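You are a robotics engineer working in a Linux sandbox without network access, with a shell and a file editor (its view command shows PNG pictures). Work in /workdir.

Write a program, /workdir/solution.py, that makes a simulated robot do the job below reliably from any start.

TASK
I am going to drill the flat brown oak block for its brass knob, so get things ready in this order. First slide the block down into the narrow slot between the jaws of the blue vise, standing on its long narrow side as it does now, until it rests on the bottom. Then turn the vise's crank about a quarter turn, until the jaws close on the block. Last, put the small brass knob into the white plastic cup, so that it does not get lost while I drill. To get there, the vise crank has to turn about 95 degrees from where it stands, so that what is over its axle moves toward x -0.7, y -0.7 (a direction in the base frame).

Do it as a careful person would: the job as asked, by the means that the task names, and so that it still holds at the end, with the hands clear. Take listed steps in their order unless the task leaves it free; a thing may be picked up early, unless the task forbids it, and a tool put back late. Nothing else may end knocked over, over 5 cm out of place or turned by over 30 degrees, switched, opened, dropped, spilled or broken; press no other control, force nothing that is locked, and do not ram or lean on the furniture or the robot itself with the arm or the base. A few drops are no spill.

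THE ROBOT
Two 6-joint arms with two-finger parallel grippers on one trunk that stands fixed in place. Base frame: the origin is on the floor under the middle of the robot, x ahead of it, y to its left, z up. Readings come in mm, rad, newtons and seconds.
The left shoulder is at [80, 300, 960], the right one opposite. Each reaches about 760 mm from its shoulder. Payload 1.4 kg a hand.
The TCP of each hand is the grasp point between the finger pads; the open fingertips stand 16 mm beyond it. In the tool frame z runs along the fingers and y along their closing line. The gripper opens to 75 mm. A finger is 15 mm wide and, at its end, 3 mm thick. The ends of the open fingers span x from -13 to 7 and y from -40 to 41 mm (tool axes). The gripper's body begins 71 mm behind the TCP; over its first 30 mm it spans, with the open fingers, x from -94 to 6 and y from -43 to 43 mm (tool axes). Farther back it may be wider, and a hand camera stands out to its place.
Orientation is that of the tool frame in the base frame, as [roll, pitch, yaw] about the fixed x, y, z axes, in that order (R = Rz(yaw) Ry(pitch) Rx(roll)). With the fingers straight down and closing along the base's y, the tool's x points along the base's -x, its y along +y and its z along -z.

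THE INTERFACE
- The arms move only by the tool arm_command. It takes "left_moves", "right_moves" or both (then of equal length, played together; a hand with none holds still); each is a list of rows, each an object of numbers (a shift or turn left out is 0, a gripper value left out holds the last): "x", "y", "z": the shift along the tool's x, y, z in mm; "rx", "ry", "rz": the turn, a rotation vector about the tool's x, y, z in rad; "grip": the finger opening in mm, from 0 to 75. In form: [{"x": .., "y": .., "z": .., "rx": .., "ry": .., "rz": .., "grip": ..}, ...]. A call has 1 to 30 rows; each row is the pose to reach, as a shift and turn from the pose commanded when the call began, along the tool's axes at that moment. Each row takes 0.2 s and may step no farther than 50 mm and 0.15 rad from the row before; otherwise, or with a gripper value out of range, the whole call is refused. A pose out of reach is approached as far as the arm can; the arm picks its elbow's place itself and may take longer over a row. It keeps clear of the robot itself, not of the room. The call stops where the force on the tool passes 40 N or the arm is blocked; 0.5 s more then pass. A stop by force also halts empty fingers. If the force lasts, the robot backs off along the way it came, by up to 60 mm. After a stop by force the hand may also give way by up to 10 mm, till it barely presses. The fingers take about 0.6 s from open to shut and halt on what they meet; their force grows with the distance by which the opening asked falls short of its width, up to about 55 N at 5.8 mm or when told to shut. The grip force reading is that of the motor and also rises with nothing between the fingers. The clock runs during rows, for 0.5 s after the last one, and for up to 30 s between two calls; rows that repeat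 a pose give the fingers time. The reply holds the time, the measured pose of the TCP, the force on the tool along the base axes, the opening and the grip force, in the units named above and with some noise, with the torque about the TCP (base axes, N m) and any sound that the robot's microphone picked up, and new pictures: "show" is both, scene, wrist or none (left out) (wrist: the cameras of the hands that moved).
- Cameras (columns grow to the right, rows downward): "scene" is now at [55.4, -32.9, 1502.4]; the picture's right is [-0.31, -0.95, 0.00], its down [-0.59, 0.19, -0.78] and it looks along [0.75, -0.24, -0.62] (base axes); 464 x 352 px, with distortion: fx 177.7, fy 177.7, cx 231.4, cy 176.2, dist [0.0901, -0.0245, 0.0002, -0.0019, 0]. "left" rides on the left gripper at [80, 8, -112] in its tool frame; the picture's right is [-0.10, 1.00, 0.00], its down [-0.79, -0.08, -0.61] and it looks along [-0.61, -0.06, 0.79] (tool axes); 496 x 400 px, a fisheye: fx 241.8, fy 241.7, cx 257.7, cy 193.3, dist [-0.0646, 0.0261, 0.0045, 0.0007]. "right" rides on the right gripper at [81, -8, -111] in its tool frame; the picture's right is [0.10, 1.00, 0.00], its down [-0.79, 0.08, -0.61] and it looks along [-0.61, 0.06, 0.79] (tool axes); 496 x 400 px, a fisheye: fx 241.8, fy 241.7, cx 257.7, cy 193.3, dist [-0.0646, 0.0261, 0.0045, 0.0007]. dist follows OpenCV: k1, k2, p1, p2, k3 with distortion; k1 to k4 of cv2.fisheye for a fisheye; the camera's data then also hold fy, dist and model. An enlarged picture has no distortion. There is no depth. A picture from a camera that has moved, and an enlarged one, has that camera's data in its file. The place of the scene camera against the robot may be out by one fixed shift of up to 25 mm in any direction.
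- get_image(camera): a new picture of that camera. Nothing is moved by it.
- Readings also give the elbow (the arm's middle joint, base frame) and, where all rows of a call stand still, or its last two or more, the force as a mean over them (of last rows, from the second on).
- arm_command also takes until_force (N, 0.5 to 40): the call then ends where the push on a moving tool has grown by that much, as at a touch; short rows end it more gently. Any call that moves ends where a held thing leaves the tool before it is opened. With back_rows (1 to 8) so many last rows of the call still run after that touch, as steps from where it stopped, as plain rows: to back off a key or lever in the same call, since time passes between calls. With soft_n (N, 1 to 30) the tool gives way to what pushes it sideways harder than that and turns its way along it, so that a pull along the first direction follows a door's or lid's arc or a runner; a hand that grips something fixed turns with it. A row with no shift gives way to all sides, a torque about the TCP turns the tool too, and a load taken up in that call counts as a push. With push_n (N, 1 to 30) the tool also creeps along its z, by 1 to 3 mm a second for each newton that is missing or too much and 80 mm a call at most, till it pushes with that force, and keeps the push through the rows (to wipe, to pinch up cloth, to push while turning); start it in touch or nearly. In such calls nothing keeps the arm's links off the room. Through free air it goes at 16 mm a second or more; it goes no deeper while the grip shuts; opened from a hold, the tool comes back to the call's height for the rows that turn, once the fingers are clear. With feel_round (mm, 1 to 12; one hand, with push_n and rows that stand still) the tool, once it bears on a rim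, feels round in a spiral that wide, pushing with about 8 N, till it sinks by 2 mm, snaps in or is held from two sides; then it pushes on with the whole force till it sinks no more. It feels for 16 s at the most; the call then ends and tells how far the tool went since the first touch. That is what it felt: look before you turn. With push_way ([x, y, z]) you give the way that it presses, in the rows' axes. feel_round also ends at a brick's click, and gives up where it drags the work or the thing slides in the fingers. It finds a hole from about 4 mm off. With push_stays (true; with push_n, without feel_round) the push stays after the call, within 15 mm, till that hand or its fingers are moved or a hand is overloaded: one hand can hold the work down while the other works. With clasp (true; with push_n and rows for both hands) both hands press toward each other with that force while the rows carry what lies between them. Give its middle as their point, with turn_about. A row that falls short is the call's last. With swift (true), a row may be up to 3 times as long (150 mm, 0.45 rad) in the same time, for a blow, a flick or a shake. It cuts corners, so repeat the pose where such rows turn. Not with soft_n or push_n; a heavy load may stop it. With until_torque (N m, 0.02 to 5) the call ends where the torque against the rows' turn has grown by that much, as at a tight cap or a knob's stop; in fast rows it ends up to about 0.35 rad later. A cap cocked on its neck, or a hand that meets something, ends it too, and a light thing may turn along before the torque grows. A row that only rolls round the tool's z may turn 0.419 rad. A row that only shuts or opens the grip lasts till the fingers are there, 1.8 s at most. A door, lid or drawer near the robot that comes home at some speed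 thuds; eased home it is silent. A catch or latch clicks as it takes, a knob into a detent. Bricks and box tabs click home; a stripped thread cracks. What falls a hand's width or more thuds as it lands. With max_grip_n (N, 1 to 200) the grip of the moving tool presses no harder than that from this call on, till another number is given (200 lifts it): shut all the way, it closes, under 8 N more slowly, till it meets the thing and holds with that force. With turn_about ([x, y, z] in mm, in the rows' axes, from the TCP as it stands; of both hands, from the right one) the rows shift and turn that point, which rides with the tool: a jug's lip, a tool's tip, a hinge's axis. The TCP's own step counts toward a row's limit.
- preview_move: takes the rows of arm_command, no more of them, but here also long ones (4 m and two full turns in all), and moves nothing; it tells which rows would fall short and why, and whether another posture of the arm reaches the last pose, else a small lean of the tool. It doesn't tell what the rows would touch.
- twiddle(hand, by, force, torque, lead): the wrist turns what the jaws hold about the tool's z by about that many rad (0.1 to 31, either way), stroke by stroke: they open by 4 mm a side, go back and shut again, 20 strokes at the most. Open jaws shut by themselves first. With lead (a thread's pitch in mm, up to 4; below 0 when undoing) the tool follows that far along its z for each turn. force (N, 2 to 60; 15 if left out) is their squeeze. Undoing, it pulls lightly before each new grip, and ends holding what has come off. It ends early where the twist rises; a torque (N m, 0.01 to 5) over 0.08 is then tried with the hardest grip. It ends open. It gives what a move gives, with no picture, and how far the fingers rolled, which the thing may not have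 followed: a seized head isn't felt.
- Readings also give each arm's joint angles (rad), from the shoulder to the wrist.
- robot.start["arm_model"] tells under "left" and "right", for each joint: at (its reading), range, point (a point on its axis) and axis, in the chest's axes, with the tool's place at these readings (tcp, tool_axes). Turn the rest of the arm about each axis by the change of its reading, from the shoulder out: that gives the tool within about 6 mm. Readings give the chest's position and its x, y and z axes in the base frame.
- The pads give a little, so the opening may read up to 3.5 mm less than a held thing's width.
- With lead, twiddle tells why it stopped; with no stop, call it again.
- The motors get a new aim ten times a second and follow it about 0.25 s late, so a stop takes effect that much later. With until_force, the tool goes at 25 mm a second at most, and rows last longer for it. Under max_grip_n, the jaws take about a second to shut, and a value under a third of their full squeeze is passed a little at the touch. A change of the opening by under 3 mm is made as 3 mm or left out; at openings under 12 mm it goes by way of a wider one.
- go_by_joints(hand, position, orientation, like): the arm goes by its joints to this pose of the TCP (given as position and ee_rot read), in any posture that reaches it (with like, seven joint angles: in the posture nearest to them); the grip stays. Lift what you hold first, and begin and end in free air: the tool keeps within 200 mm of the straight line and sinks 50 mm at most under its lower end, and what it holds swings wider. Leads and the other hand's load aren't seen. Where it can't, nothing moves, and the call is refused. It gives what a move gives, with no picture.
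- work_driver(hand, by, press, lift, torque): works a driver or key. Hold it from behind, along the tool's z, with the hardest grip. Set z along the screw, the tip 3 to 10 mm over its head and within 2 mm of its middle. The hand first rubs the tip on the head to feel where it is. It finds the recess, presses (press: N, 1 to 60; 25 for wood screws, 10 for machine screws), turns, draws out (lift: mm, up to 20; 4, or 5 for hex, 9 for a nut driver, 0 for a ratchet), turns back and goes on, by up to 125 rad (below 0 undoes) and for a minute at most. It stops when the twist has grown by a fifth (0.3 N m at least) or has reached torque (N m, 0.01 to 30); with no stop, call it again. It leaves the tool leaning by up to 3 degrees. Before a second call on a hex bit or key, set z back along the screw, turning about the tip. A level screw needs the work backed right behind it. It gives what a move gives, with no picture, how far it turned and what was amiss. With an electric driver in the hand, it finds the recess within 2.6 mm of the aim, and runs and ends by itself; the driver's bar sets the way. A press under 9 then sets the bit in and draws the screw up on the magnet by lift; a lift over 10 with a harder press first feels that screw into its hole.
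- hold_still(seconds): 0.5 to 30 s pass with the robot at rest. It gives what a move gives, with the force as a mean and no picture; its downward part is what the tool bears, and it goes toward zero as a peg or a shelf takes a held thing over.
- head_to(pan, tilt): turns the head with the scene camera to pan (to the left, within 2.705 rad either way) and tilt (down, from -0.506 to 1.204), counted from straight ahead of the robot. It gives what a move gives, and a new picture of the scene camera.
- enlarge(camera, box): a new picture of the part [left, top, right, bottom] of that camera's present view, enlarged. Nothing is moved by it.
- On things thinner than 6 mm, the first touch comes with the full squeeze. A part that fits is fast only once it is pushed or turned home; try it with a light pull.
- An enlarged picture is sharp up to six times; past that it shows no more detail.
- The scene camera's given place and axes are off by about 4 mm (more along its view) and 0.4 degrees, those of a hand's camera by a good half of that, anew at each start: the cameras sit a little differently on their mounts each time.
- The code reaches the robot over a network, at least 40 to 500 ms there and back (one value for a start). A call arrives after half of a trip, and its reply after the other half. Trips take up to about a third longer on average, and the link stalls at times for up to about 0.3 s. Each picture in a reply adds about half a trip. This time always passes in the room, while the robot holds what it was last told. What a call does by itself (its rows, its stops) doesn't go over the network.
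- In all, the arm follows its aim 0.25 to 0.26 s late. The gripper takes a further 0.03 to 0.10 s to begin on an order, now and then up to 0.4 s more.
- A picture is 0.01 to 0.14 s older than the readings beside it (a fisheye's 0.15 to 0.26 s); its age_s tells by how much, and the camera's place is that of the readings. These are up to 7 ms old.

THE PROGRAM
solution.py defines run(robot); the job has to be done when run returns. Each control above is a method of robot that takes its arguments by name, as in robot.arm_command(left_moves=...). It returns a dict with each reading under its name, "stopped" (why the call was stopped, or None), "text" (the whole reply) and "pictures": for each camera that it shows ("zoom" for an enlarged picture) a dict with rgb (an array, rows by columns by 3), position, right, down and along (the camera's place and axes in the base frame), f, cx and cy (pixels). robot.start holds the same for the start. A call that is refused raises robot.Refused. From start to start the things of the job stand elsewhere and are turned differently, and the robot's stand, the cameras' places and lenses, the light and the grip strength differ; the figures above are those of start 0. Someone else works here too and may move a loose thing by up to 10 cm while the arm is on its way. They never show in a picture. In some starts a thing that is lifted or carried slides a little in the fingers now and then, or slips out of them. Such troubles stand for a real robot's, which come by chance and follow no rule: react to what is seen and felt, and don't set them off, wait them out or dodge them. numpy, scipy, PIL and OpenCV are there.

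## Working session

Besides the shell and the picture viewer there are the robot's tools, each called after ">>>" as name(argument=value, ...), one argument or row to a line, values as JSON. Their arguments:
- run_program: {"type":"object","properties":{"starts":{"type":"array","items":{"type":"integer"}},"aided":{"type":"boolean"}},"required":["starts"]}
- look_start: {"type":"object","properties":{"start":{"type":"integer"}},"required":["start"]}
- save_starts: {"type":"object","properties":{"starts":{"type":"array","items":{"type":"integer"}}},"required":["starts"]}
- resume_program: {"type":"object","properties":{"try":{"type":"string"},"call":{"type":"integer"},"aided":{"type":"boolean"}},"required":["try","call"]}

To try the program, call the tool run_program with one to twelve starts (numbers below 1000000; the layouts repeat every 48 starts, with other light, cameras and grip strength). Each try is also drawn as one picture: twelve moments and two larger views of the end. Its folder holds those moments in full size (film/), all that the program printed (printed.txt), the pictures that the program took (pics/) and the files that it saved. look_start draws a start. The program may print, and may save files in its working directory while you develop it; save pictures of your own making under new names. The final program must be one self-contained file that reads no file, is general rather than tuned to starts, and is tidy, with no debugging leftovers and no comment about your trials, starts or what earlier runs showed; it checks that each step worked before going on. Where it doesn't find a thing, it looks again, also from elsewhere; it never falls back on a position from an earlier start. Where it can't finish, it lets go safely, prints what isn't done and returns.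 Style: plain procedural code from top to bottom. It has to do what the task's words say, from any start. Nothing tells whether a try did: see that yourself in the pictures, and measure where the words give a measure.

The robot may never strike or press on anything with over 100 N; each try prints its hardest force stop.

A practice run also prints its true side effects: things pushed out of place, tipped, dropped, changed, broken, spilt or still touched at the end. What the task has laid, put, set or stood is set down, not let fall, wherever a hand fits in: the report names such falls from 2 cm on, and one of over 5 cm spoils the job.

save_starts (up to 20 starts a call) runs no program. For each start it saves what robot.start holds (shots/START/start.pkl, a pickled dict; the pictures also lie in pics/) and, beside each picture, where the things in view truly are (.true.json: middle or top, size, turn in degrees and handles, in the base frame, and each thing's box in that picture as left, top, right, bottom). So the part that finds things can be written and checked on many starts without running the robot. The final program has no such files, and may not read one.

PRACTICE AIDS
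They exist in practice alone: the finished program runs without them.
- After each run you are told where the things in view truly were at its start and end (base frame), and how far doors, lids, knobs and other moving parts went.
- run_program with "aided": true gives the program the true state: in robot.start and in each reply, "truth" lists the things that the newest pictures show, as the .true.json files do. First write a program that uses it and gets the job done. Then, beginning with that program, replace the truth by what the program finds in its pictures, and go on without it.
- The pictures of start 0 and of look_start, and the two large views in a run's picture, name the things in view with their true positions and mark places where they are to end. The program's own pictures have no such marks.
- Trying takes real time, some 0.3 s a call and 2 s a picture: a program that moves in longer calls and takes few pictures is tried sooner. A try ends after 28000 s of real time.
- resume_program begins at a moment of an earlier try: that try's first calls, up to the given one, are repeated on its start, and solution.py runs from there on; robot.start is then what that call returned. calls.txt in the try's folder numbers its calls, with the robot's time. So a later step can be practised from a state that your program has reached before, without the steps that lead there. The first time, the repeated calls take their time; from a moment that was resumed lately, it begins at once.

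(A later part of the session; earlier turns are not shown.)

```bash
cd /workdir; cat > kin.py <<'E'
import numpy as np
from scipy.spatial.transform import Rotation as Rot
SIDE={'left':1,'right':-1}
LO=np.array([-2.58,-1.536,0.035,-1.536,0.035,-2.059]); HI=np.array([3.019,2.059,3.054,1.536,3.106,2.059])
def rot(axis,a): return Rot.from_rotvec(np.array(axis,float)*a).as_matrix()
def tool(yaw,pitch,roll=0.):
    return rot([0,0,1],yaw)@rot([0,1,0],-pitch)@np.diag([-1.,1,-1])@rot([0,0,1],roll)
def fk(hand,q):
    s=SIDE[hand]; q=np.array(q,float)
    if len(q)==7: q=np.delete(q,2)
    A=rot([0,0,1],-s*q[0]); e=np.pi/2-q[1]; f=1.811-q[1]-q[2]; g=np.pi/2-q[1]-q[2]-q[3]
    d=lambda a:np.array([np.cos(a),0,np.sin(a)])
    W=np.array([60,300*s,960])+A@(np.array([20,0,0])+264*d(e)+252.3*d(f)+74*d(g))
    R=A@rot([0,1,0],-g-np.pi/2)@rot([1,0,0],s*(q[4]-np.pi/2))@rot([0,0,1],s*q[5])@np.diag([-1.,1,-1])
    return W+R@[44,0,166.3],R
def ik(hand,p,R):
    s=SIDE[hand]; W=p-R@[44,0,166.3]-[60,300*s,960]
    az=np.arctan2(W[1],W[0]); B=rot([0,0,1],-az)@R
    g=np.arctan2(B[2,2],B[0,2]); side=np.arcsin(np.clip(B[1,2],-1,1))
    C=(rot([0,1,0],-g-np.pi/2)@rot([1,0,0],side)).T@B@np.diag([-1.,1,-1])
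    roll=np.arctan2(C[1,0],C[0,0])
    r=np.hypot(W[0],W[1])-20-74*np.cos(g); z=W[2]-74*np.sin(g); D=np.hypot(r,z)
    c=np.clip((D*D-264**2-252.3**2)/(2*264*252.3),-1,1); b=np.arccos(c)
    e=np.arctan2(z,r)+np.arctan2(252.3*np.sin(b),264+252.3*np.cos(b))
    q1=np.pi/2-e; q2=1.811-q1-(e-b); q3=np.pi/2-q1-q2-g
    q3=(q3+np.pi)%(2*np.pi)-np.pi
    return np.array([-s*az,q1,q2,q3,np.pi/2+s*side,s*roll]),516.3-D
if __name__=='__main__':
    import pickle,json
    for s in [0,4]:
        d=pickle.load(open(f'shots/{s}/start.pkl','rb'))
        for h in ['left','right']:
            q=d['arm_model'][h]['at']; p,R=fk(h,q); print(p.round(1),d[h+'_position'],Rot.from_matrix(R).as_euler('xyz').round(3),d[h+'_ee_rot'],ik(h,p,R)[0].round(3),np.round(q,3))
    for v,yaw in [((731,-66),45),((731,4),45),((696,-31),45),((767,40),45),((564,270),90)]:
      for h in ['right','left']:
       for y in [yaw,yaw-180]:
        for off in [0,35]:
            out=[]
            for th in range(0,100,10):
                R=tool(np.radians(y),np.radians(th)); p=np.array([v[0]-off*np.cos(np.radians(y)),v[1]-off*np.sin(np.radians(y)),1018])
                q,m=ik(h,p,R); out.append('%4d%s'%(m,' ' if (q>LO).all() and (q<HI).all() else '*'))
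            if max(int(o[:4]) for o in out)>-30: print(v,h,y,off,' '.join(out))
E
python3 kin.py
```

```text
[393.9 301.  887.8] [394.1, 301.0, 888.0] [ 3.135 -0.014  3.135] [3.134, -0.014, 3.136] [ 1.000e-03  4.650e-01  1.621e+00  1.069e+00  1.577e+00 -5.000e-03] [ 1.000e-03  4.650e-01  0.000e+00  1.621e+00  1.069e+00  1.577e+00
 -5.000e-03]
[ 397.4 -300.8  885.2] [397.4, -300.9, 885.2] [ 3.136e+00  2.000e-03 -3.140e+00] [3.136, 0.002, -3.14] [-0.004  0.466  1.628  1.046  1.566 -0.006] [-0.004  0.466  0.     1.628  1.046  1.566 -0.006]
[378.4 406.9 886. ] [378.2, 406.9, 886.1] [-3.138e+00  2.000e-03  3.134e+00] [-3.138, 0.002, 3.134] [-0.288  0.452  1.644  1.044  1.566 -0.295] [-0.288  0.452  0.     1.644  1.044  1.566 -0.295]
[ 398.3 -301.   884.3] [398.0, -300.9, 884.4] [ 3.135  0.004 -3.141] [3.135, 0.003, 3.142] [-0.005  0.468  1.628  1.042  1.564 -0.006] [-0.005  0.468  0.     1.628  1.042  1.564 -0.006]
(731, -66) right 45 0 -272* -238* -202  -165  -126   -87   -50   -15    13    33 
(731, -66) right 45 35 -243* -210* -174  -137   -99   -60   -23    11    40    62 
(731, 4) right 45 0 -298* -262* -225  -185  -145  -105   -67   -33    -4    15 
(731, 4) right 45 35 -267* -232* -195  -156  -116   -77   -38    -3    25    46 
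(696, -31) right 45 0 -255* -220* -183  -144  -105   -65   -27     7    37    58 
(696, -31) right 45 35 -225* -191* -154  -116   -77   -37     0    36    66    88 
(767, 40) right 45 0 -343* -307* -268  -228  -188  -148  -110   -76   -49   -29 
(767, 40) right 45 35 -312* -276* -238  -199  -158  -119   -81   -46   -18     1 
(564, 270) right 90 35 -288* -261* -231  -201  -169  -137  -104   -72   -43   -23 
```

```bash
cd /workdir; cat > dev.py <<'E'
import pickle, json, time
def pose(r,h):
    return np.array(r[h+'_position']),Rot.from_euler('xyz',r[h+'_ee_rot']).as_matrix()
def project(c,P):
    d=np.atleast_2d(P)-c['position']; x,y,z=d@c['right'],d@c['down'],d@c['along']
    k=c.get('dist'); fy=c.get('fy',c['f'])
    if c.get('model')=='fisheye':
        r=np.hypot(x,y); t=np.arctan2(r,z); t2=t*t
        s=t*(1+t2*(k[0]+t2*(k[1]+t2*(k[2]+t2*k[3]))))/np.maximum(r,1e-9); u,v=x*s,y*s
    else:
        u,v=x/z,y/z
        if k is not None:
            r2=u*u+v*v; s=1+r2*(k[0]+r2*(k[1]+r2*k[4]))
            u,v=u*s+2*k[2]*u*v+k[3]*(r2+2*u*u),v*s+k[2]*(r2+2*v*v)+2*k[3]*u*v
    return np.stack([c['cx']+c['f']*u,c['cy']+fy*v],1)
def truth(r):
    t=r['truth']
    if isinstance(t,dict): t=t.get('things',t)
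    return {x['name']:x for x in t}
def goj(robot,h,p,R):
    r=robot.go_by_joints(hand=h,position=[float(x) for x in p],orientation=[float(x) for x in Rot.from_matrix(R).as_euler('xyz')])
    a,b=pose(r,h); print('goj',h,np.round(p),'err',(a-p).round(1),np.degrees(Rot.from_matrix(b@R.T).as_rotvec()).round(1),'F',r[h+'_contact_force'],r['stopped'],r['t'])
    return r
E
cat > e1.py <<'E'
def run(robot):
    print(robot.start['truth'])
    T=truth(robot.start)
    goj(robot,'right',np.array([230,-520,1050.]),tool(-0.9,0.3))
    goj(robot,'left',np.array([230,520,1050.]),tool(0.9,0.3))
    v=np.array(T['vise jaws']['top'])
    r=robot.head_to(pan=float(np.arctan2(v[1]-100,v[0])),tilt=0.75)
    print(r['text'])
    c=r['pictures']['scene']
    for n,P,w in [('v',v+[-40,40,0],45),('v',v,25),('b',T['oak block']['centre'],25),('k',T['cabinet knob']['centre'],25),('c',T['oil measuring cup']['centre'],25)]:
        u=project(c,np.array(P,float))[0]
        z=robot.enlarge(camera='scene',box=[int(u[0]-w),int(u[1]-w),int(u[0]+w),int(u[1]+w)])
        print(z['text'],{k:(x.shape if k=='rgb' else x) for k,x in z['pictures']['zoom'].items()})
    piv=np.array(T['vise crank']['pivot'])
    cam=np.array([80,8,-112.])
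    for h,p,R in [('left',[560,150,1180],tool(-0.6,1.2)),('left',[680,40,1150],tool(-0.6,1.7)),('left',[450,250,1100],tool(-0.7,1.7))]:
        print(ik(h,np.array(p,float),R))
        try: goj(robot,h,np.array(p,float),R)
        except robot.Refused as e: print(e); continue
        robot.get_image(camera=h)
    goj(robot,'left',np.array([230,520,1050.]),tool(0.9,0.3))
    for h,p,R in [('right',[560,-250,1150],tool(0.7,1.4)),('right',[680,-110,1150],tool(0.785,1.4)),('right',[620,-200,1050],tool(0.785,1.2))]:
        print(ik(h,np.array(p,float),R))
        try: goj(robot,h,np.array(p,float),R)
        except robot.Refused as e: print(e); continue
        robot.get_image(camera=h)
    z=robot.enlarge(camera='right',box=[150,100,350,300])
    print(z['text'],{k:(x.shape if k=='rgb' else x) for k,x in z['pictures']['zoom'].items()})
    robot.get_image(camera='scene')
E
(sed '/^if __name__/,$d' kin.py; cat dev.py e1.py) > solution.py
```

```text
(no output)
```

>>> run_program(
  starts=[0],
  aided=true,
)

```text
start 0: the program ran to its end; ended at 17 s after 23 calls; force stops 0; side effects: none; picture: runs/004_start0/film.png
truly, at the start (base frame, mm): oak block middle [625.0, -195.0, 917.0], turned -123.0 degrees; vise jaws top [731.0, -66.0, 958.0], turned -135.0 degrees; vise crank middle [625.0, 40.0, 960.0], turned to 0.0 degrees (shut 0.0, open 360.0); cabinet knob middle [595.0, -343.0, 893.0], turned 73.0 degrees; oil measuring cup middle [728.0, -378.0, 930.0], turned 27.0 degrees; drive sprocket middle [508.0, -454.0, 886.0], turned 45.0 degrees; drive sprocket middle [409.0, -553.0, 886.0], turned 45.0 degrees; rag cabinet top drawer middle [631.0, -419.0, 713.0], slid to -0.0 (shut 0.0, open 392.0); valve cover middle [557.0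, -645.0, 902.0], turned 45.0 degrees; vise jaw middle [700.0, -35.0, 968.0], slid to 0.0 (shut 0.0, open 42.0)
truly, at the end (base frame, mm): oak block middle [625.0, -195.0, 917.0], turned -123.0 degrees; vise jaws top [731.0, -66.0, 958.0], turned -135.0 degrees; vise crank middle [625.0, 40.0, 960.0], turned to 0.0 degrees (shut 0.0, open 360.0); cabinet knob middle [595.0, -343.0, 893.0], turned 73.0 degrees; oil measuring cup middle [728.0, -378.0, 930.0], turned 27.0 degrees; vise jaw middle [700.0, -35.0, 968.0], slid to 0.0 (shut 0.0, open 42.0); sponge middle [887.0, -151.0, 896.0]; drive sprocket middle [508.0, -454.0, 886.0], turned 45.0 degrees; flower pot middle [877.0, -354.0, 925.0], turned 45.0 degrees; rag cabinet top drawer middle [631.0, -419.0, 713.0], slid to -0.0 (shut 0.0, open 392.0); measuring jug middle [1025.0, -318.0, 952.0], turned 45.0 degrees; drive sprocket middle [409.0, -553.0, 886.0], turned 45.0 degrees
truly, parts that move: vise crank turns from 0 (shut) to 360 (open) degrees: 0 at the start, 0 to 0 on the way, 0 at the end; rag cabinet top drawer slides from 0 (shut) to 392 (open) mm: -0 at the start, -0 to -0 on the way, -0 at the end; vise jaw slides from 0 (shut) to 42 (open) mm: 0 at the start, 0 to 0 on the way, 0 at the end
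]), 'down': array([-0.6636,  0.1511, -0.7326]), 'along': array([ 0.7143, -0.1627, -0.6806]), 'f': 1261.2, 'cx': 170.9, 'cy': 157.5, 'age_s': 0.016, 'rgb': (354, 464, 3)}
7.11 times; it has an f, cx and cy of its own {'position': array([  53.6,  -22.7, 1494.2]), 'right': array([-0.222, -0.975,  0.   ]), 'down': array([-0.6636,  0.1511, -0.7326]), 'along': array([ 0.7143, -0.1627, -0.6806]), 'f': 1263.1, 'cx': -47.5, 'cy': 129.0, 'age_s': 0.03, 'rgb': (354, 464, 3)}
7.12 times; it has an f, cx and cy of its own {'position': array([  53.6,  -22.7, 1494.2]), 'right': array([-0.222, -0.975,  0.   ]), 'down': array([-0.6636,  0.1511, -0.7326]), 'along': array([ 0.7143, -0.1627, -0.6806]), 'f': 1265.0, 'cx': -33.5, 'cy': 298.6, 'age_s': 0.02, 'rgb': (354, 464, 3)}
(array([ 0.18347337,  0.26947258,  1.15226671,  0.55103621,  1.18414353,
       -0.15895922]), np.float64(52.73348790372194))
goj left [ 560.  150. 1180.] err [-3.6 -0.3 -0.8] [-0.1  0.4  0.1] F [-6.8, 1.0, -5.8] None 6.7
(array([ 0.32913996,  0.65518148,  1.18363815, -0.40205854,  1.30225009,
        0.03576284]), np.float64(56.35477463231177))
goj left [ 680.   40. 1150.] err [-0.6  0.2  2.8] [ 0.2  0.  -0.1] F [1.9, -0.1, 2.4] None 8.1
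(array([-0.22680195, -0.19790675,  2.47016267, -0.91457683,  0.65501588,
        0.16996057]), np.float64(288.78418976562523))
goj left [ 450.  250. 1100.] err [ 3.3  1.1 -0.6] [0.3 0.1 0.6] F [4.1, 1.0, 0.3] None 9.9
goj left [ 230.  520. 1050.] err [ 0.4 -1.4 -0.7] [ 0.1 -0.3  0.2] F [-0.2, -1.8, -2.1] None 11.7
(array([-0.13265429,  0.15398565,  1.58114967,  0.08657234,  0.75399928,
       -0.18471133]), np.float64(111.69925246088428))
goj right [ 560. -250. 1150.] err [-1.6  1.3  4.2] [ 0.1 -0.3 -0.2] F [-5.6, 2.3, -2.1] None 13.1
(array([ 0.15473477,  0.79359527,  0.64442511,  0.34311347,  0.95110523,
       -0.12336495]), np.float64(10.503802694594128))
goj right [ 680. -110. 1150.] err [-2.3 -0.9  6.5] [-0.1 -0.7  0. ] F [-14.5, -1.5, -5.9] None 14.8
(array([ 0.00371045,  0.4911044 ,  1.34363052,  0.23703876,  0.85484187,
       -0.34501754]), np.float64(76.56186132144143))
goj right [ 620. -200. 1050.] err [ 2.6 -0.9 -2.5] [ 0.1  0.7 -0.5] F [8.7, 0.2, 2.7] None 16.2
2.11 times; it has an f, cx and cy of its own {'position': array([ 532.2, -300.6, 1012.3]), 'right': array([-0.7235,  0.6862, -0.0757]), 'down': array([-0.2414, -0.1487,  0.959 ]), 'along': array([0.6467, 0.7121, 0.2732]), 'f': 509.0, 'cx': 270.1, 'cy': 228.5, 'age_s': 0.206, 'rgb': (496, 496, 3)}
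```

```bash
cd /workdir; ls runs/004_start0 runs/004_start0/pics | tr '\n' ' '; cat runs/004_start0/calls.txt | cut -c1-150 | head -30; cat > mont.py <<'E'
import sys,cv2,numpy as np
out=sys.argv[1]; cols=int(sys.argv[2]); sc=float(sys.argv[3]); fs=sys.argv[4:]
ims=[cv2.resize(cv2.imread(f),None,fx=sc,fy=sc,interpolation=cv2.INTER_CUBIC if sc>1 else cv2.INTER_AREA) for f in fs]
H=max(i.shape[0] for i in ims); W=max(i.shape[1] for i in ims)
M=np.zeros((H*((len(ims)+cols-1)//cols),W*min(cols,len(ims)),3),np.uint8)
for k,(i,f) in enumerate(zip(ims,fs)):
    y,x=k//cols*H,k%cols*W; M[y:y+i.shape[0],x:x+i.shape[1]]=i
    cv2.putText(M,'/'.join(f.split('/')[-3:]).replace('pics/','').replace('.png',''),(x+3,y+12),0,0.4,(0,255,255),1)
cv2.imwrite(out,M)
E
python3 mont.py pics/m.png 3 1.3 runs/004_start0/pics/*zoom*.png; head -c 1500 runs/004_start0/printed.txt
```

```text
runs/004_start0: calls.txt film film.png pics printed.txt solution.py  runs/004_start0/pics: 000_left.json 000_left.png 000_right.json 000_right.png 000_scene.json 000_scene.png 003_scene.json 003_scene.png 004_zoom.json 004_zoom.png 005_zoom.json 005_zoom.png 006_zoom.json 006_zoom.png 007_zoom.json 007_zoom.png 008_zoom.json 008_zoom.png 010_left.json 010_left.png 012_left.json 012_left.png 015_left.json 015_left.png 018_right.json 018_right.png 020_right.json 020_right.png 023_right.json 023_right.png 024_zoom.json 024_zoom.png 025_scene.json 025_scene.png 1 1.4 s go_by_joints
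2 2.8 s go_by_joints
3 4.0 s head_to
4 4.2 s enlarge
5 4.5 s enlarge
6 4.7 s enlarge
7 4.9 s enlarge
8 5.1 s enlarge
9 6.7 s go_by_joints
10 6.8 s get_image
11 8.1 s go_by_joints
12 8.2 s get_image
13 9.9 s go_by_joints
14 10.1 s get_image
15 11.7 s go_by_joints
16 13.1 s go_by_joints
17 13.2 s get_image
18 14.8 s go_by_joints
19 14.9 s get_image
20 16.2 s go_by_joints
21 16.4 s get_image
22 16.6 s enlarge
23 16.8 s get_image
[{'name': 'oak block', 'centre': [625.0, -195.0, 917.0], 'size': [100.0, 30.0, 75.0], 'yaw': -123.0, 'tilt': 0, 'foot_top_z': [880.0, 955.0]}, {'name': 'vise jaws', 'top': [731.0, -66.0, 958.0], 'size': [100.0, 42.0], 'yaw': -135.0}, {'name': 'vise crank', 'centre': [625.0, 40.0, 960.0], 'handles': [[590.0, 74.0, 1005.0]], 'moves': 'turns', 'axis': [0.71, -0.71, 0.0], 'pivot': [679.0, -14.0, 930.0], 'now': 0.0, 'shut_open': [0.0, 360.0]}, {'name': 'cabinet knob', 'centre': [595.0, -343.0, 893.0], 'size': [32.0, 32.0, 27.0], 'yaw': 73.0, 'tilt': 0, 'foot_top_z': [880.0, 907.0]}, {'name': 'oil measuring cup', 'centre': [728.0, -378.0, 930.0], 'size': [84.0, 82.0, 100.0], 'yaw': 27.0, 'tilt': 0, 'foot_top_z': [880.0, 980.0]}, {'name': 'drive sprocket', 'centre': [508.0, -454.0, 886.0], 'size': [120.0, 120.0, 12.0], 'yaw': 45.0, 'tilt': 0, 'foot_top_z': [880.0, 892.0]}, {'name': 'drive sprocket', 'centre': [409.0, -553.0, 886.0], 'size': [120.0, 120.0, 12.0], 'yaw': 45.0, 'tilt': 0, 'foot_top_z': [880.0, 892.0]}, {'name': 'rag cabinet top drawer', 'centre': [631.0, -419.0, 713.0], 'handles': [[516.0, -304.0, 804.0]], 'moves': 'slides', 'axis': [-0.71, 0.71, 0.0], 'now': -0.0, 'shut_open': [0.0, 392.0]}, {'name': 'valve cover', 'centre': [557.0, -645.0, 902.0], 'size': [170.0, 100.0, 45.0], 'yaw': 45.0, 'tilt': 0, 'foot_top_z': [880.0, 925.0]}, {'name':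 'vise jaw', 'centre': [700.0, -35.0, 968.0], 'moves': 'slides', 'axis': [0.71, -0.71, 0.0], 'now': 0.0, 'shut_open': [0.0, 42.0]}
```

View /workdir/pics/m.png

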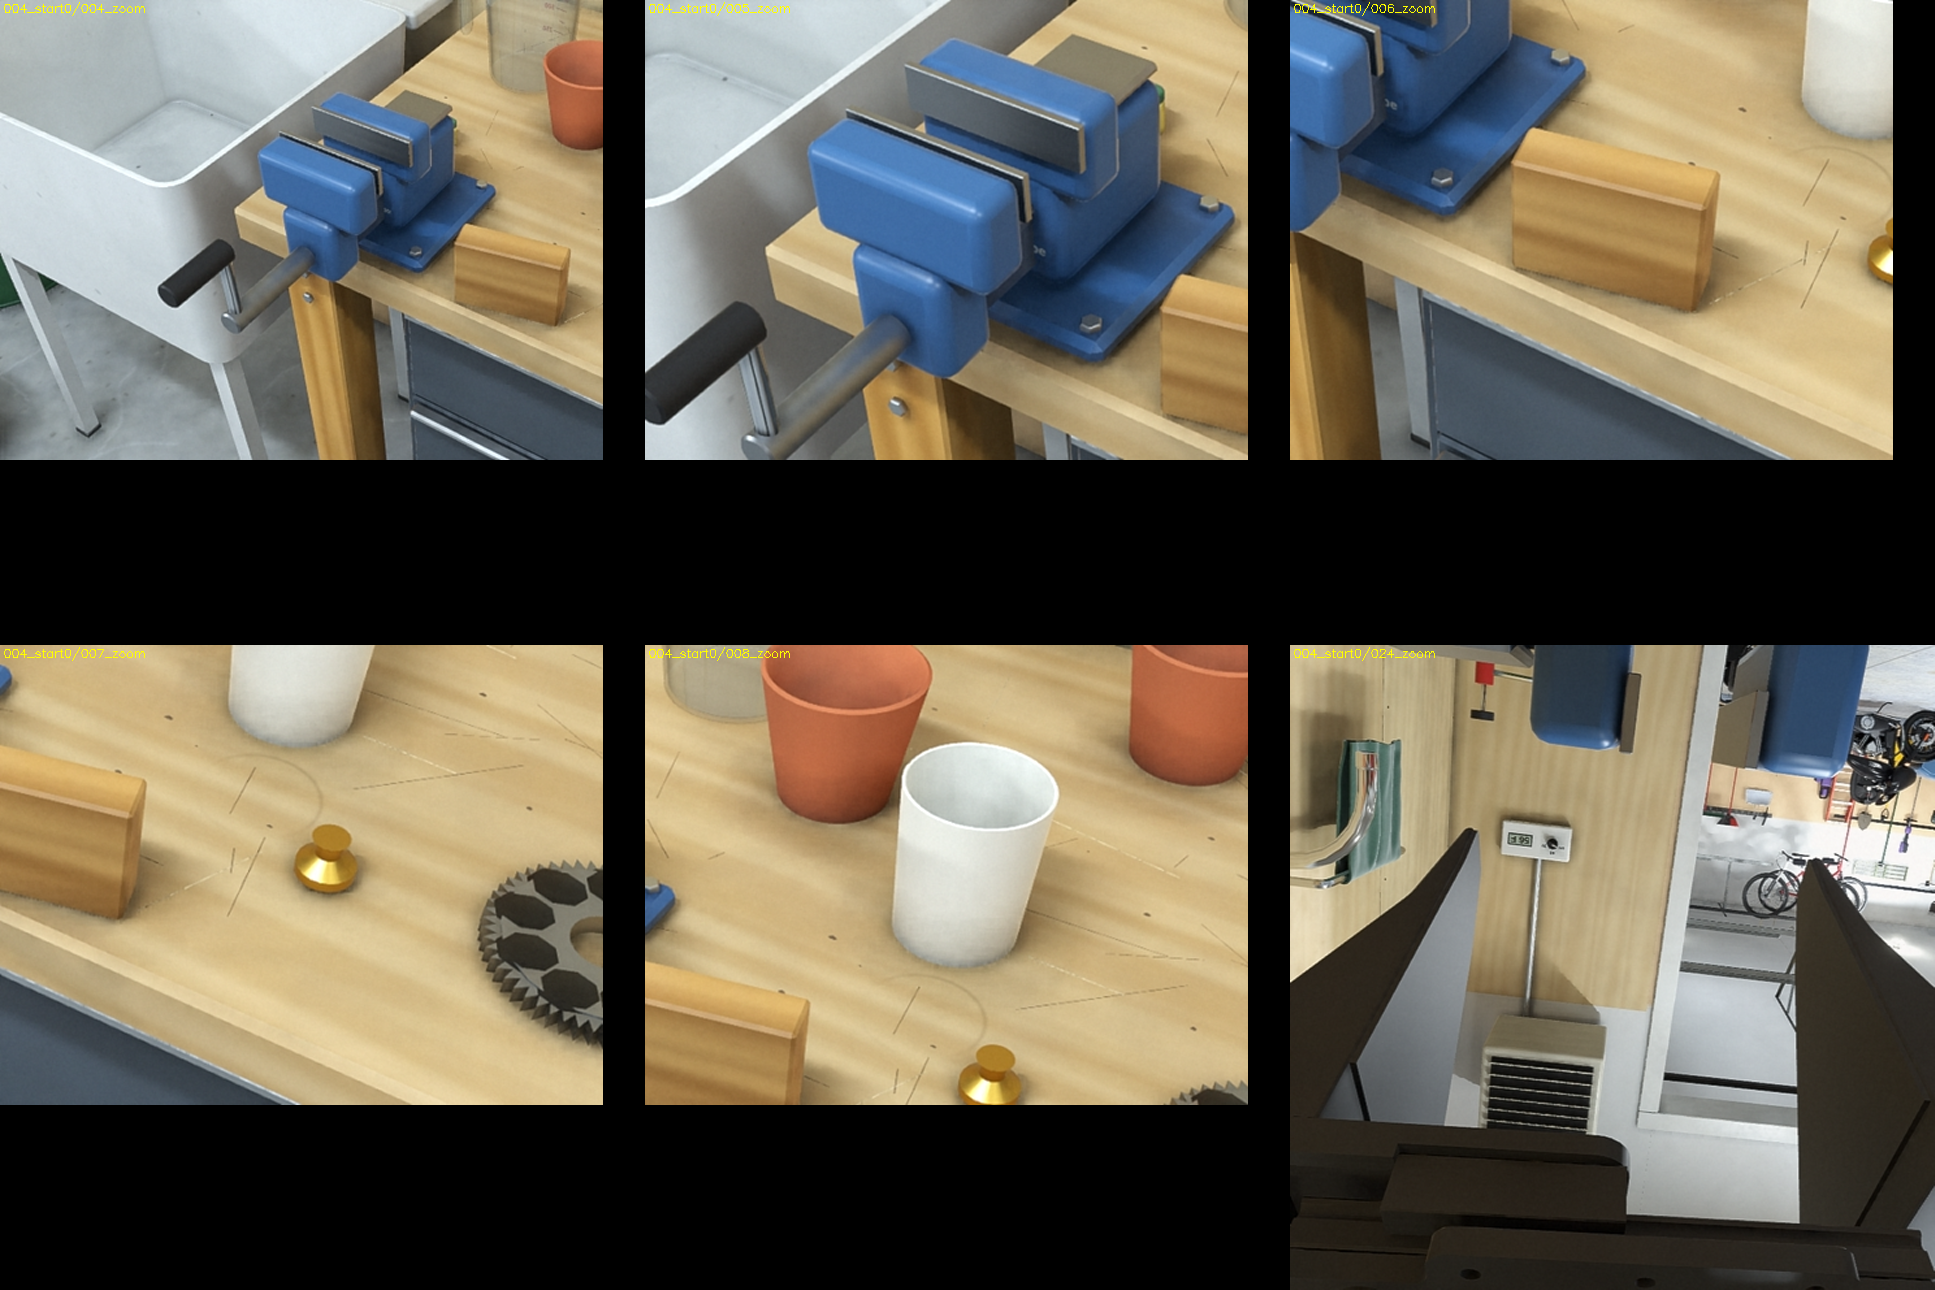

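```bash
cd /workdir; P=runs/004_start0/pics; python3 mont.py pics/m.png 4 1 $P/010_left.png $P/012_left.png $P/015_left.png $P/003_scene.png $P/018_right.png $P/020_right.png $P/023_right.png $P/025_scene.png; grep -n "times" runs/004_start0/printed.txt | cut -c1-60
```

```text
24:3.96 times; it has an f, cx and cy of its own {'position'
25:7.11 times; it has an f, cx and cy of its own {'position'
26:7.10 times; it has an f, cx and cy of its own {'position'
27:7.11 times; it has an f, cx and cy of its own {'position'
28:7.12 times; it has an f, cx and cy of its own {'position'
48:2.11 times; it has an f, cx and cy of its own {'position'
```

View /workdir/pics/m.png

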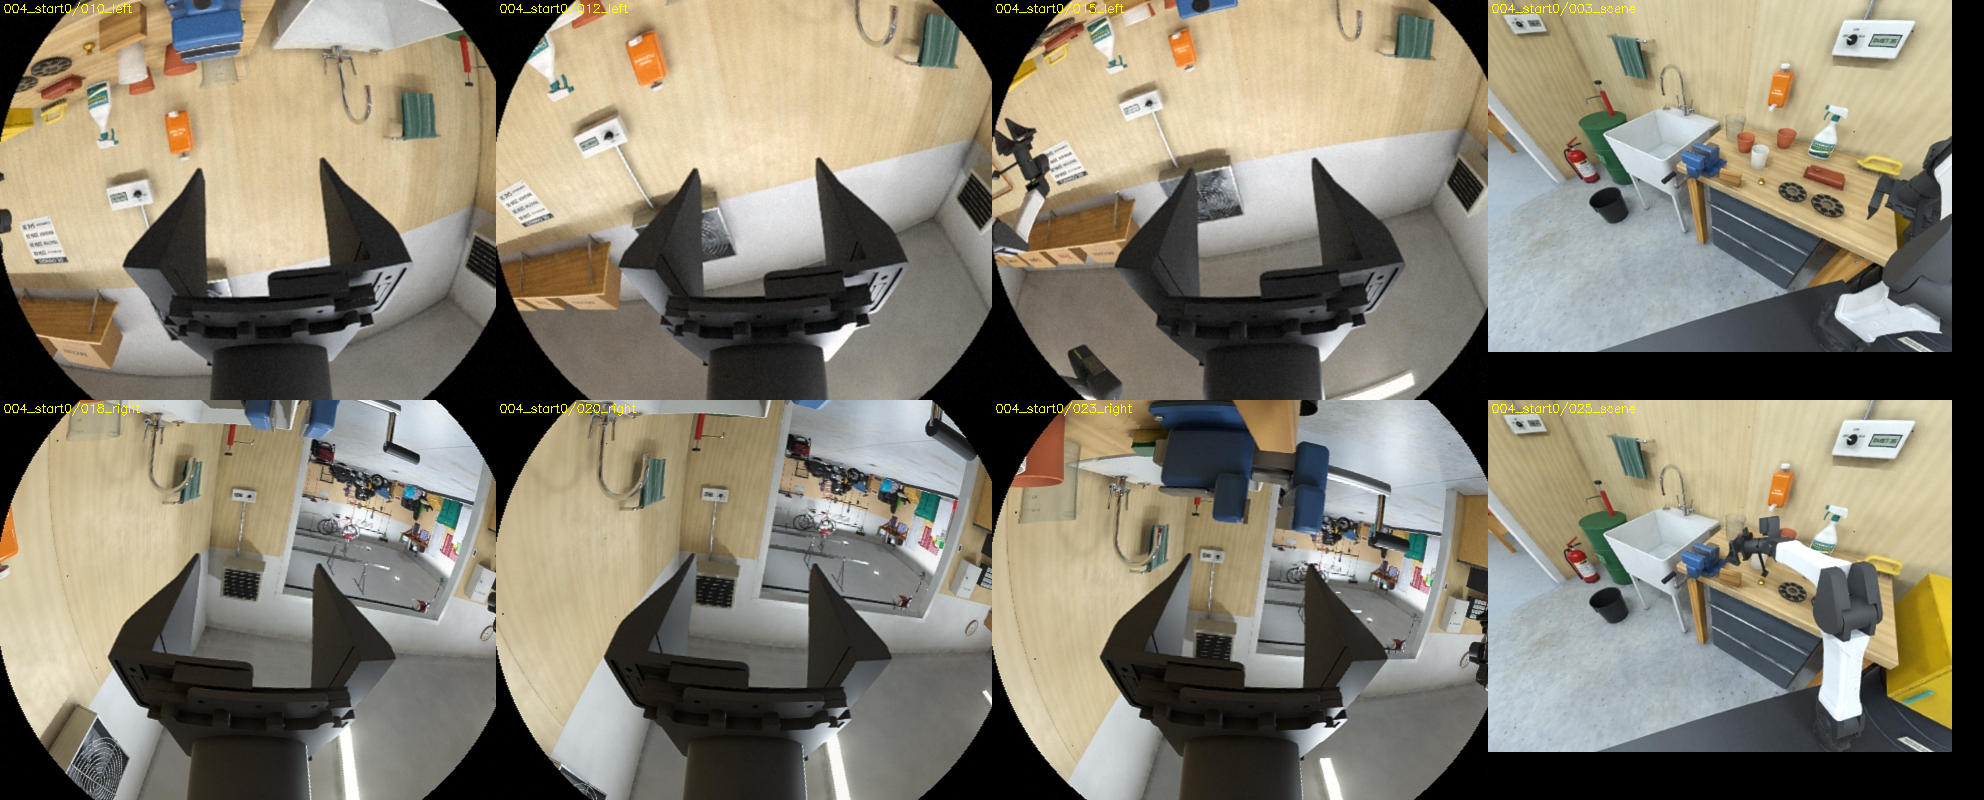

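View /workdir/runs/004_start0/film.png

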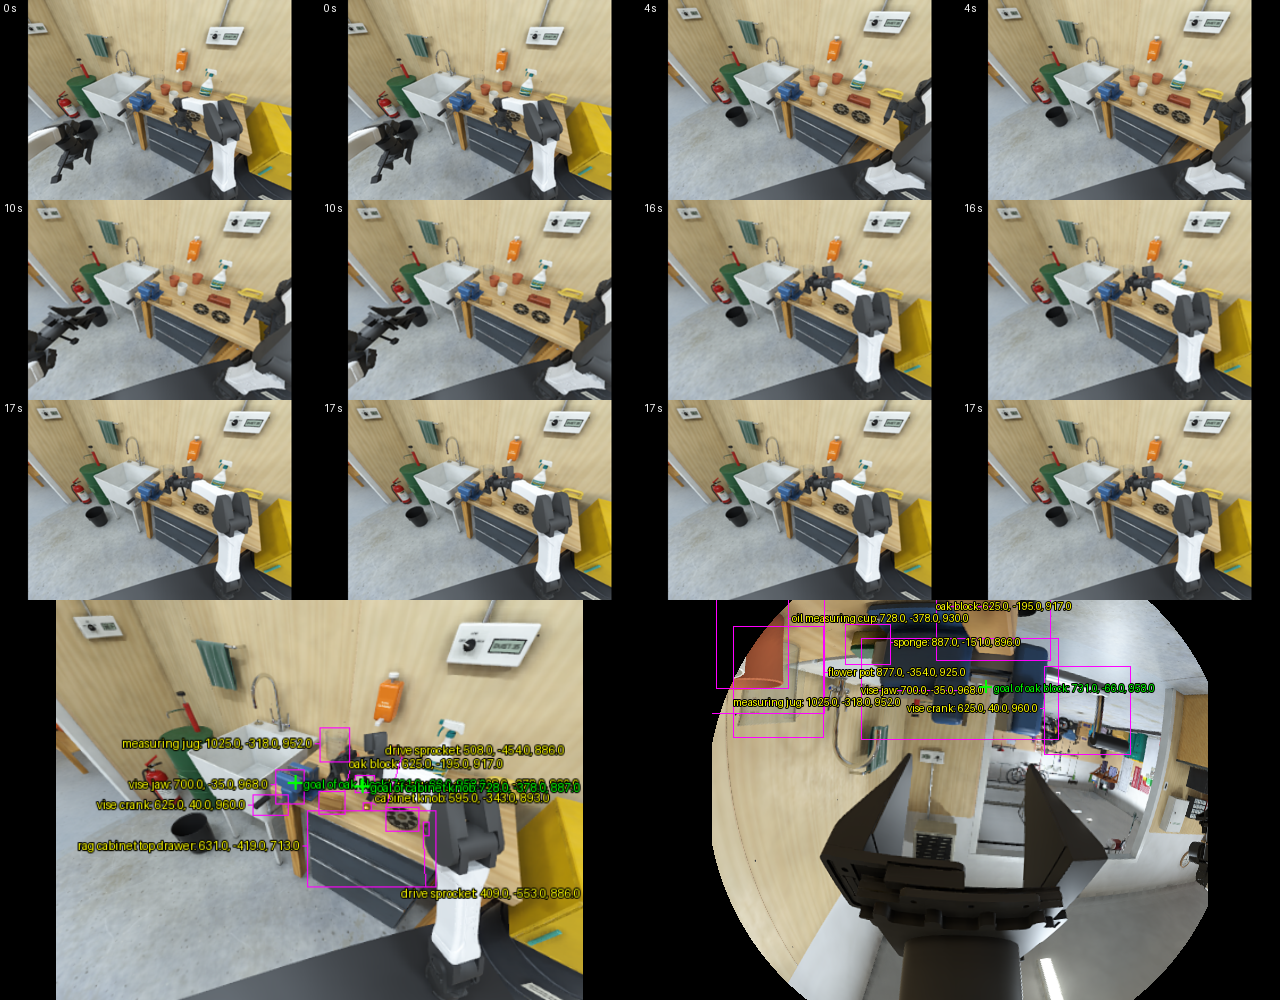

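```bash
cd /workdir; cat > e2.py <<'E'
def aim(cam,tgt,roll=0.):
    d=np.array(tgt,float)-cam; yaw=np.arctan2(d[1],d[0]); el=np.arctan2(np.hypot(d[0],d[1]),-d[2])
    R=tool(yaw,el-0.657+0.38,roll)
    return np.array(cam,float)-R@[80,0,-112],R
def zoom(robot,cam,c,P,w):
    u=project(c,np.array(P,float))[0]; H,W=c['rgb'].shape[:2]; h=w*H/W
    x=np.clip(u[0],w,W-w); y=np.clip(u[1],h,H-h)
    return robot.enlarge(camera=cam,box=[int(x-w),int(y-h),int(x+w),int(y+h)])
def run(robot):
    T=truth(robot.start)
    goj(robot,'right',np.array([230,-520,1050.]),tool(-0.9,0.3))
    goj(robot,'left',np.array([230,520,1050.]),tool(0.9,0.3))
    v=np.array(T['vise jaws']['top']); n=np.array(T['vise crank']['axis']); n/=np.linalg.norm(n); a=np.cross([0,0,1],n); Z=np.array([0,0,1.])
    r=robot.head_to(pan=float(np.arctan2(v[1],v[0])),tilt=0.7)
    c=r['pictures']['scene']
    zoom(robot,'scene',c,v-70*n,38); zoom(robot,'scene',c,v+30*Z,18)
    for h,cams in [('left',[v-260*n+120*a+200*Z,v-200*n+260*Z,v-200*n+200*a+130*Z]),('right',[v-230*a+200*Z,v-260*a+120*Z,v-150*n-220*a+180*Z,v-250*a-30*n+280*Z])]:
        for cam in cams:
            p,R=aim(cam,v-20*n)
            q,m=ik(h,p,R); print(q.round(2),m)
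            if m<3: continue
            try: goj(robot,h,p,R)
            except robot.Refused as e: print(e); continue
            c=robot.get_image(camera=h)['pictures'][h]
            zoom(robot,h,c,v-20*n,110)
        goj(robot,h,np.array([230,520*SIDE[h],1050.]),tool(0.9*SIDE[h],0.3))
E
(sed '/^if __name__/,$d' kin.py; cat dev.py e2.py) > solution.py
```

```text
(no output)
```

>>> run_program(
  starts=[3,24],
  aided=true,
)

```text
start 3: the program ran to its end; ended at 6 s after 7 calls; force stops 0; side effects: none; picture: runs/005_start3/film.png
truly, at the start (base frame, mm): oak block middle [623.0, -139.0, 917.0], turned 31.0 degrees; vise jaws top [696.0, -31.0, 958.0], turned -135.0 degrees; vise crank middle [589.0, 75.0, 960.0], turned to 0.0 degrees (shut 0.0, open 360.0); cabinet knob middle [487.0, -276.0, 893.0], turned -164.0 degrees; oil measuring cup middle [570.0, -327.0, 930.0], turned -152.0 degrees; drive sprocket middle [450.0, -441.0, 886.0], turned 45.0 degrees; drive sprocket middle [351.0, -540.0, 886.0], turned 45.0 degrees; rag cabinet top drawer middle [596.0, -384.0, 713.0], slid to -0.0 (shut 0.0, open 392.0); valve cover middle [500.0, -631.0, 902.0], turned 45.0 degrees; vise jaw middle [664.0, 0.0, 968.0], slid to 0.0 (shut 0.0, open 42.0)
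truly, at the end (base frame, mm): oak block middle [623.0, -139.0, 917.0], turned 31.0 degrees; vise jaws top [696.0, -31.0, 958.0], turned -135.0 degrees; vise crank middle [589.0, 75.0, 960.0], turned to 0.0 degrees (shut 0.0, open 360.0); cabinet knob middle [487.0, -276.0, 893.0], turned -164.0 degrees; oil measuring cup middle [570.0, -327.0, 930.0], turned -152.0 degrees; drive sprocket middle [351.0, -540.0, 886.0], turned 45.0 degrees; drive sprocket middle [450.0, -441.0, 886.0], turned 45.0 degrees; valve cover middle [500.0, -631.0, 902.0], turned 45.0 degrees; washer heat dial middle [-37.0, -784.0, 800.0], turned to -0.0 degrees (shut 0.0, open 80.0)
truly, parts that move: vise crank turns from 0 (shut) to 360 (open) degrees: 0 at the start, 0 to 0 on the way, 0 at the end; rag cabinet top drawer slides from 0 (shut) to 392 (open) mm: -0 at the start, -0 to -0 on the way, -0 at the end; vise jaw slides from 0 (shut) to 42 (open) mm: 0 at the start, 0 to 0 on the way, 0 at the end; washer heat dial turns from 0 (shut) to 80 (open) degrees: -0 at the start, -0 to -0 on the way, -0 at the end
goj right [ 230. -520. 1050.] err [ 0.5 -0.9 -4.1] [ 0.2  0.4 -0.2] F [0.9, -0.3, -2.8] None 1.4
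goj left [ 230.  520. 1050.] err [2.1 4.6 2.7] [ 0.8 -0.3 -0.8] F [2.3, 2.3, 2.4] None 2.7
[ 0.22  0.94  0.24  1.59  1.02 -0.92] -134.3415424634262
[ 0.43  0.94  0.24  1.65  1.46 -0.34] -199.45630318157077
[ 0.14  1.08  0.24  1.73  0.73 -1.44] -179.92199077123087
goj left [ 230.  520. 1050.] err [1.9 4.3 2.2] [ 0.7 -0.2 -0.7] F [2.3, 2.3, 3.0] None 5.0
[ 0.3   0.92  0.24  1.48  1.27 -0.49] -101.50949945826824
[ 0.24  0.95  0.24  1.19  1.11 -0.44] -1.0670174025179904
[0.5  0.88 0.24 1.36 1.72 0.19] -41.006288911105
[ 0.33  0.82  0.24  1.66  1.39 -0.38] -141.7436500903965
goj right [ 230. -520. 1050.] err [ 0.6 -0.7 -3.9] [ 0.1  0.5 -0.2] F [0.0, -0.5, -1.8] None 5.7

start 24: the program ran to its end; ended at 9 s after 13 calls; force stops 0; side effects: none; picture: runs/005_start24/film.png
truly, at the start (base frame, mm): oak block middle [570.0, -21.0, 917.0], turned 90.0 degrees; vise jaws top [564.0, 270.0, 958.0], turned -90.0 degrees; vise crank middle [413.0, 270.0, 960.0], turned to 0.0 degrees (shut 0.0, open 360.0); cabinet knob middle [583.0, -131.0, 893.0], turned -176.0 degrees; oil measuring cup middle [751.0, -198.0, 930.0], turned -95.0 degrees; vise jaw middle [519.0, 270.0, 968.0], slid to 0.0 (shut 0.0, open 42.0); drive sprocket middle [680.0, -321.0, 886.0], turned 90.0 degrees; drive sprocket middle [680.0, -461.0, 886.0], turned 90.0 degrees; sponge middle [734.0, 321.0, 896.0]
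truly, at the end (base frame, mm): oak block middle [570.0, -21.0, 917.0], turned 90.0 degrees; vise crank middle [413.0, 270.0, 960.0], turned to 0.0 degrees (shut 0.0, open 360.0); cabinet knob middle [583.0, -131.0, 893.0], turned -176.0 degrees; oil measuring cup middle [751.0, -198.0, 930.0], turned -95.0 degrees; vise jaw middle [519.0, 270.0, 968.0], slid to 0.0 (shut 0.0, open 42.0)
truly, parts that move: vise crank turns from 0 (shut) to 360 (open) degrees: 0 at the start, 0 to 0 on the way, 0 at the end; vise jaw slides from 0 (shut) to 42 (open) mm: 0 at the start, 0 to 0 on the way, 0 at the end
goj right [ 230. -520. 1050.] err [ 2.  -3.1 -0.7] [-0.2 -0.1  0.2] F [2.7, -3.4, 3.5] None 1.4
goj left [ 230.  520. 1050.] err [1.2 2.3 0. ] [ 0.9  0.1 -0.4] F [1.1, 0.9, 1.5] None 2.6
[-0.2   0.1   1.23  1.27  1.19 -0.55] 61.39267218930786
goj left [ 422.  331. 1118.] err [-0.6  1.   0.5] [ 0.1 -0.   0.5] F [-4.5, -1.1, -6.1] None 5.6
[0.07 0.71 0.24 1.86 1.59 0.07] -37.21285603216609
[-0.4   0.28  1.24  1.27  0.79 -1.09] 63.50600353304094
goj left [ 456.  368. 1073.] err [-0.5  0.1  2.2] [ 0.4 -0.3  0.2] F [-4.3, -2.0, -2.1] None 6.9
goj left [ 230.  520. 1050.] err [2.8 1.8 0.3] [ 0.4 -0.1 -0.4] F [2.7, 3.2, 2.7] None 8.4
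[ 0.69  1.01  0.24  1.54  1.1  -0.88] -195.29920073680682
[ 0.61  1.06  0.24  1.31  0.86 -0.84] -118.25285467151593
[ 0.81  0.94  0.24  1.29  1.43 -0.18] -91.55005586373261
[ 0.71  0.91  0.24  1.67  1.24 -0.77] -222.3220723896186
goj right [ 230. -520. 1050.] err [ 1.1 -2.4 -0.9] [-0.1  0.1  0.2] F [2.0, -1.6, 0.2] None 9.2
```

```bash
cd /workdir; cat > e2.py <<'E'
def zoom(robot,cam,c,P,w):
    u=project(c,np.array(P,float))[0]; H,W=c['rgb'].shape[:2]; h=w*H/W
    x=np.clip(u[0],w,W-w); y=np.clip(u[1],h,H-h)
    return robot.enlarge(camera=cam,box=[int(x-w),int(y-h),int(x+w),int(y+h)])
def run(robot):
    T=truth(robot.start)
    goj(robot,'right',np.array([230,-520,1050.]),tool(-0.9,0.3))
    goj(robot,'left',np.array([230,520,1050.]),tool(0.9,0.3))
    v=np.array(T['vise jaws']['top']); n=np.array(T['vise crank']['axis']); n/=np.linalg.norm(n); a=np.cross([0,0,1],n); Z=np.array([0,0,1.])
    r=robot.head_to(pan=float(np.arctan2(v[1],v[0])),tilt=0.7)
    c=r['pictures']['scene']
    zoom(robot,'scene',c,v-70*n,38); zoom(robot,'scene',c,v+30*Z,18)
    rng=np.random.default_rng(0)
    for h,wish in [('left',[v-200*n+120*a+200*Z,v-120*n+260*Z,v-150*n+200*a+130*Z]),('right',[v-200*a+200*Z,v-230*a+120*Z,v-150*n-180*a+180*Z,v-150*a-30*n+280*Z])]:
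        C=[]
        for k in range(6000):
            p=np.array([rng.uniform(300,750),rng.uniform(-350,450),rng.uniform(1060,1250)])
            R=tool(rng.uniform(-1.6,1.8),rng.uniform(0,1.3),rng.uniform(-1,1))
            cam=p+R@[80,0,-112]; d=R.T@(v+20*Z-cam); d/=np.linalg.norm(d)
            if d@[-0.18,0,0.984]<0.96 or cam[2]<1060: continue
            q,m=ik(h,p,R)
            if m>8 and (q>LO+.1).all() and (q<HI-.1).all(): C.append((p,R,cam))
        for w in wish:
            if not C: break
            p,R,cam=min(C,key=lambda c:np.linalg.norm(c[2]-w))
            try: goj(robot,h,p,R)
            except robot.Refused as e: print(e); continue
            c=robot.get_image(camera=h)['pictures'][h]
            zoom(robot,h,c,v-20*n+20*Z,110)
        goj(robot,h,np.array([230,520*SIDE[h],1050.]),tool(0.9*SIDE[h],0.3))
E
(sed '/^if __name__/,$d' kin.py; cat dev.py e2.py) > solution.py
```

```text
(no output)
```

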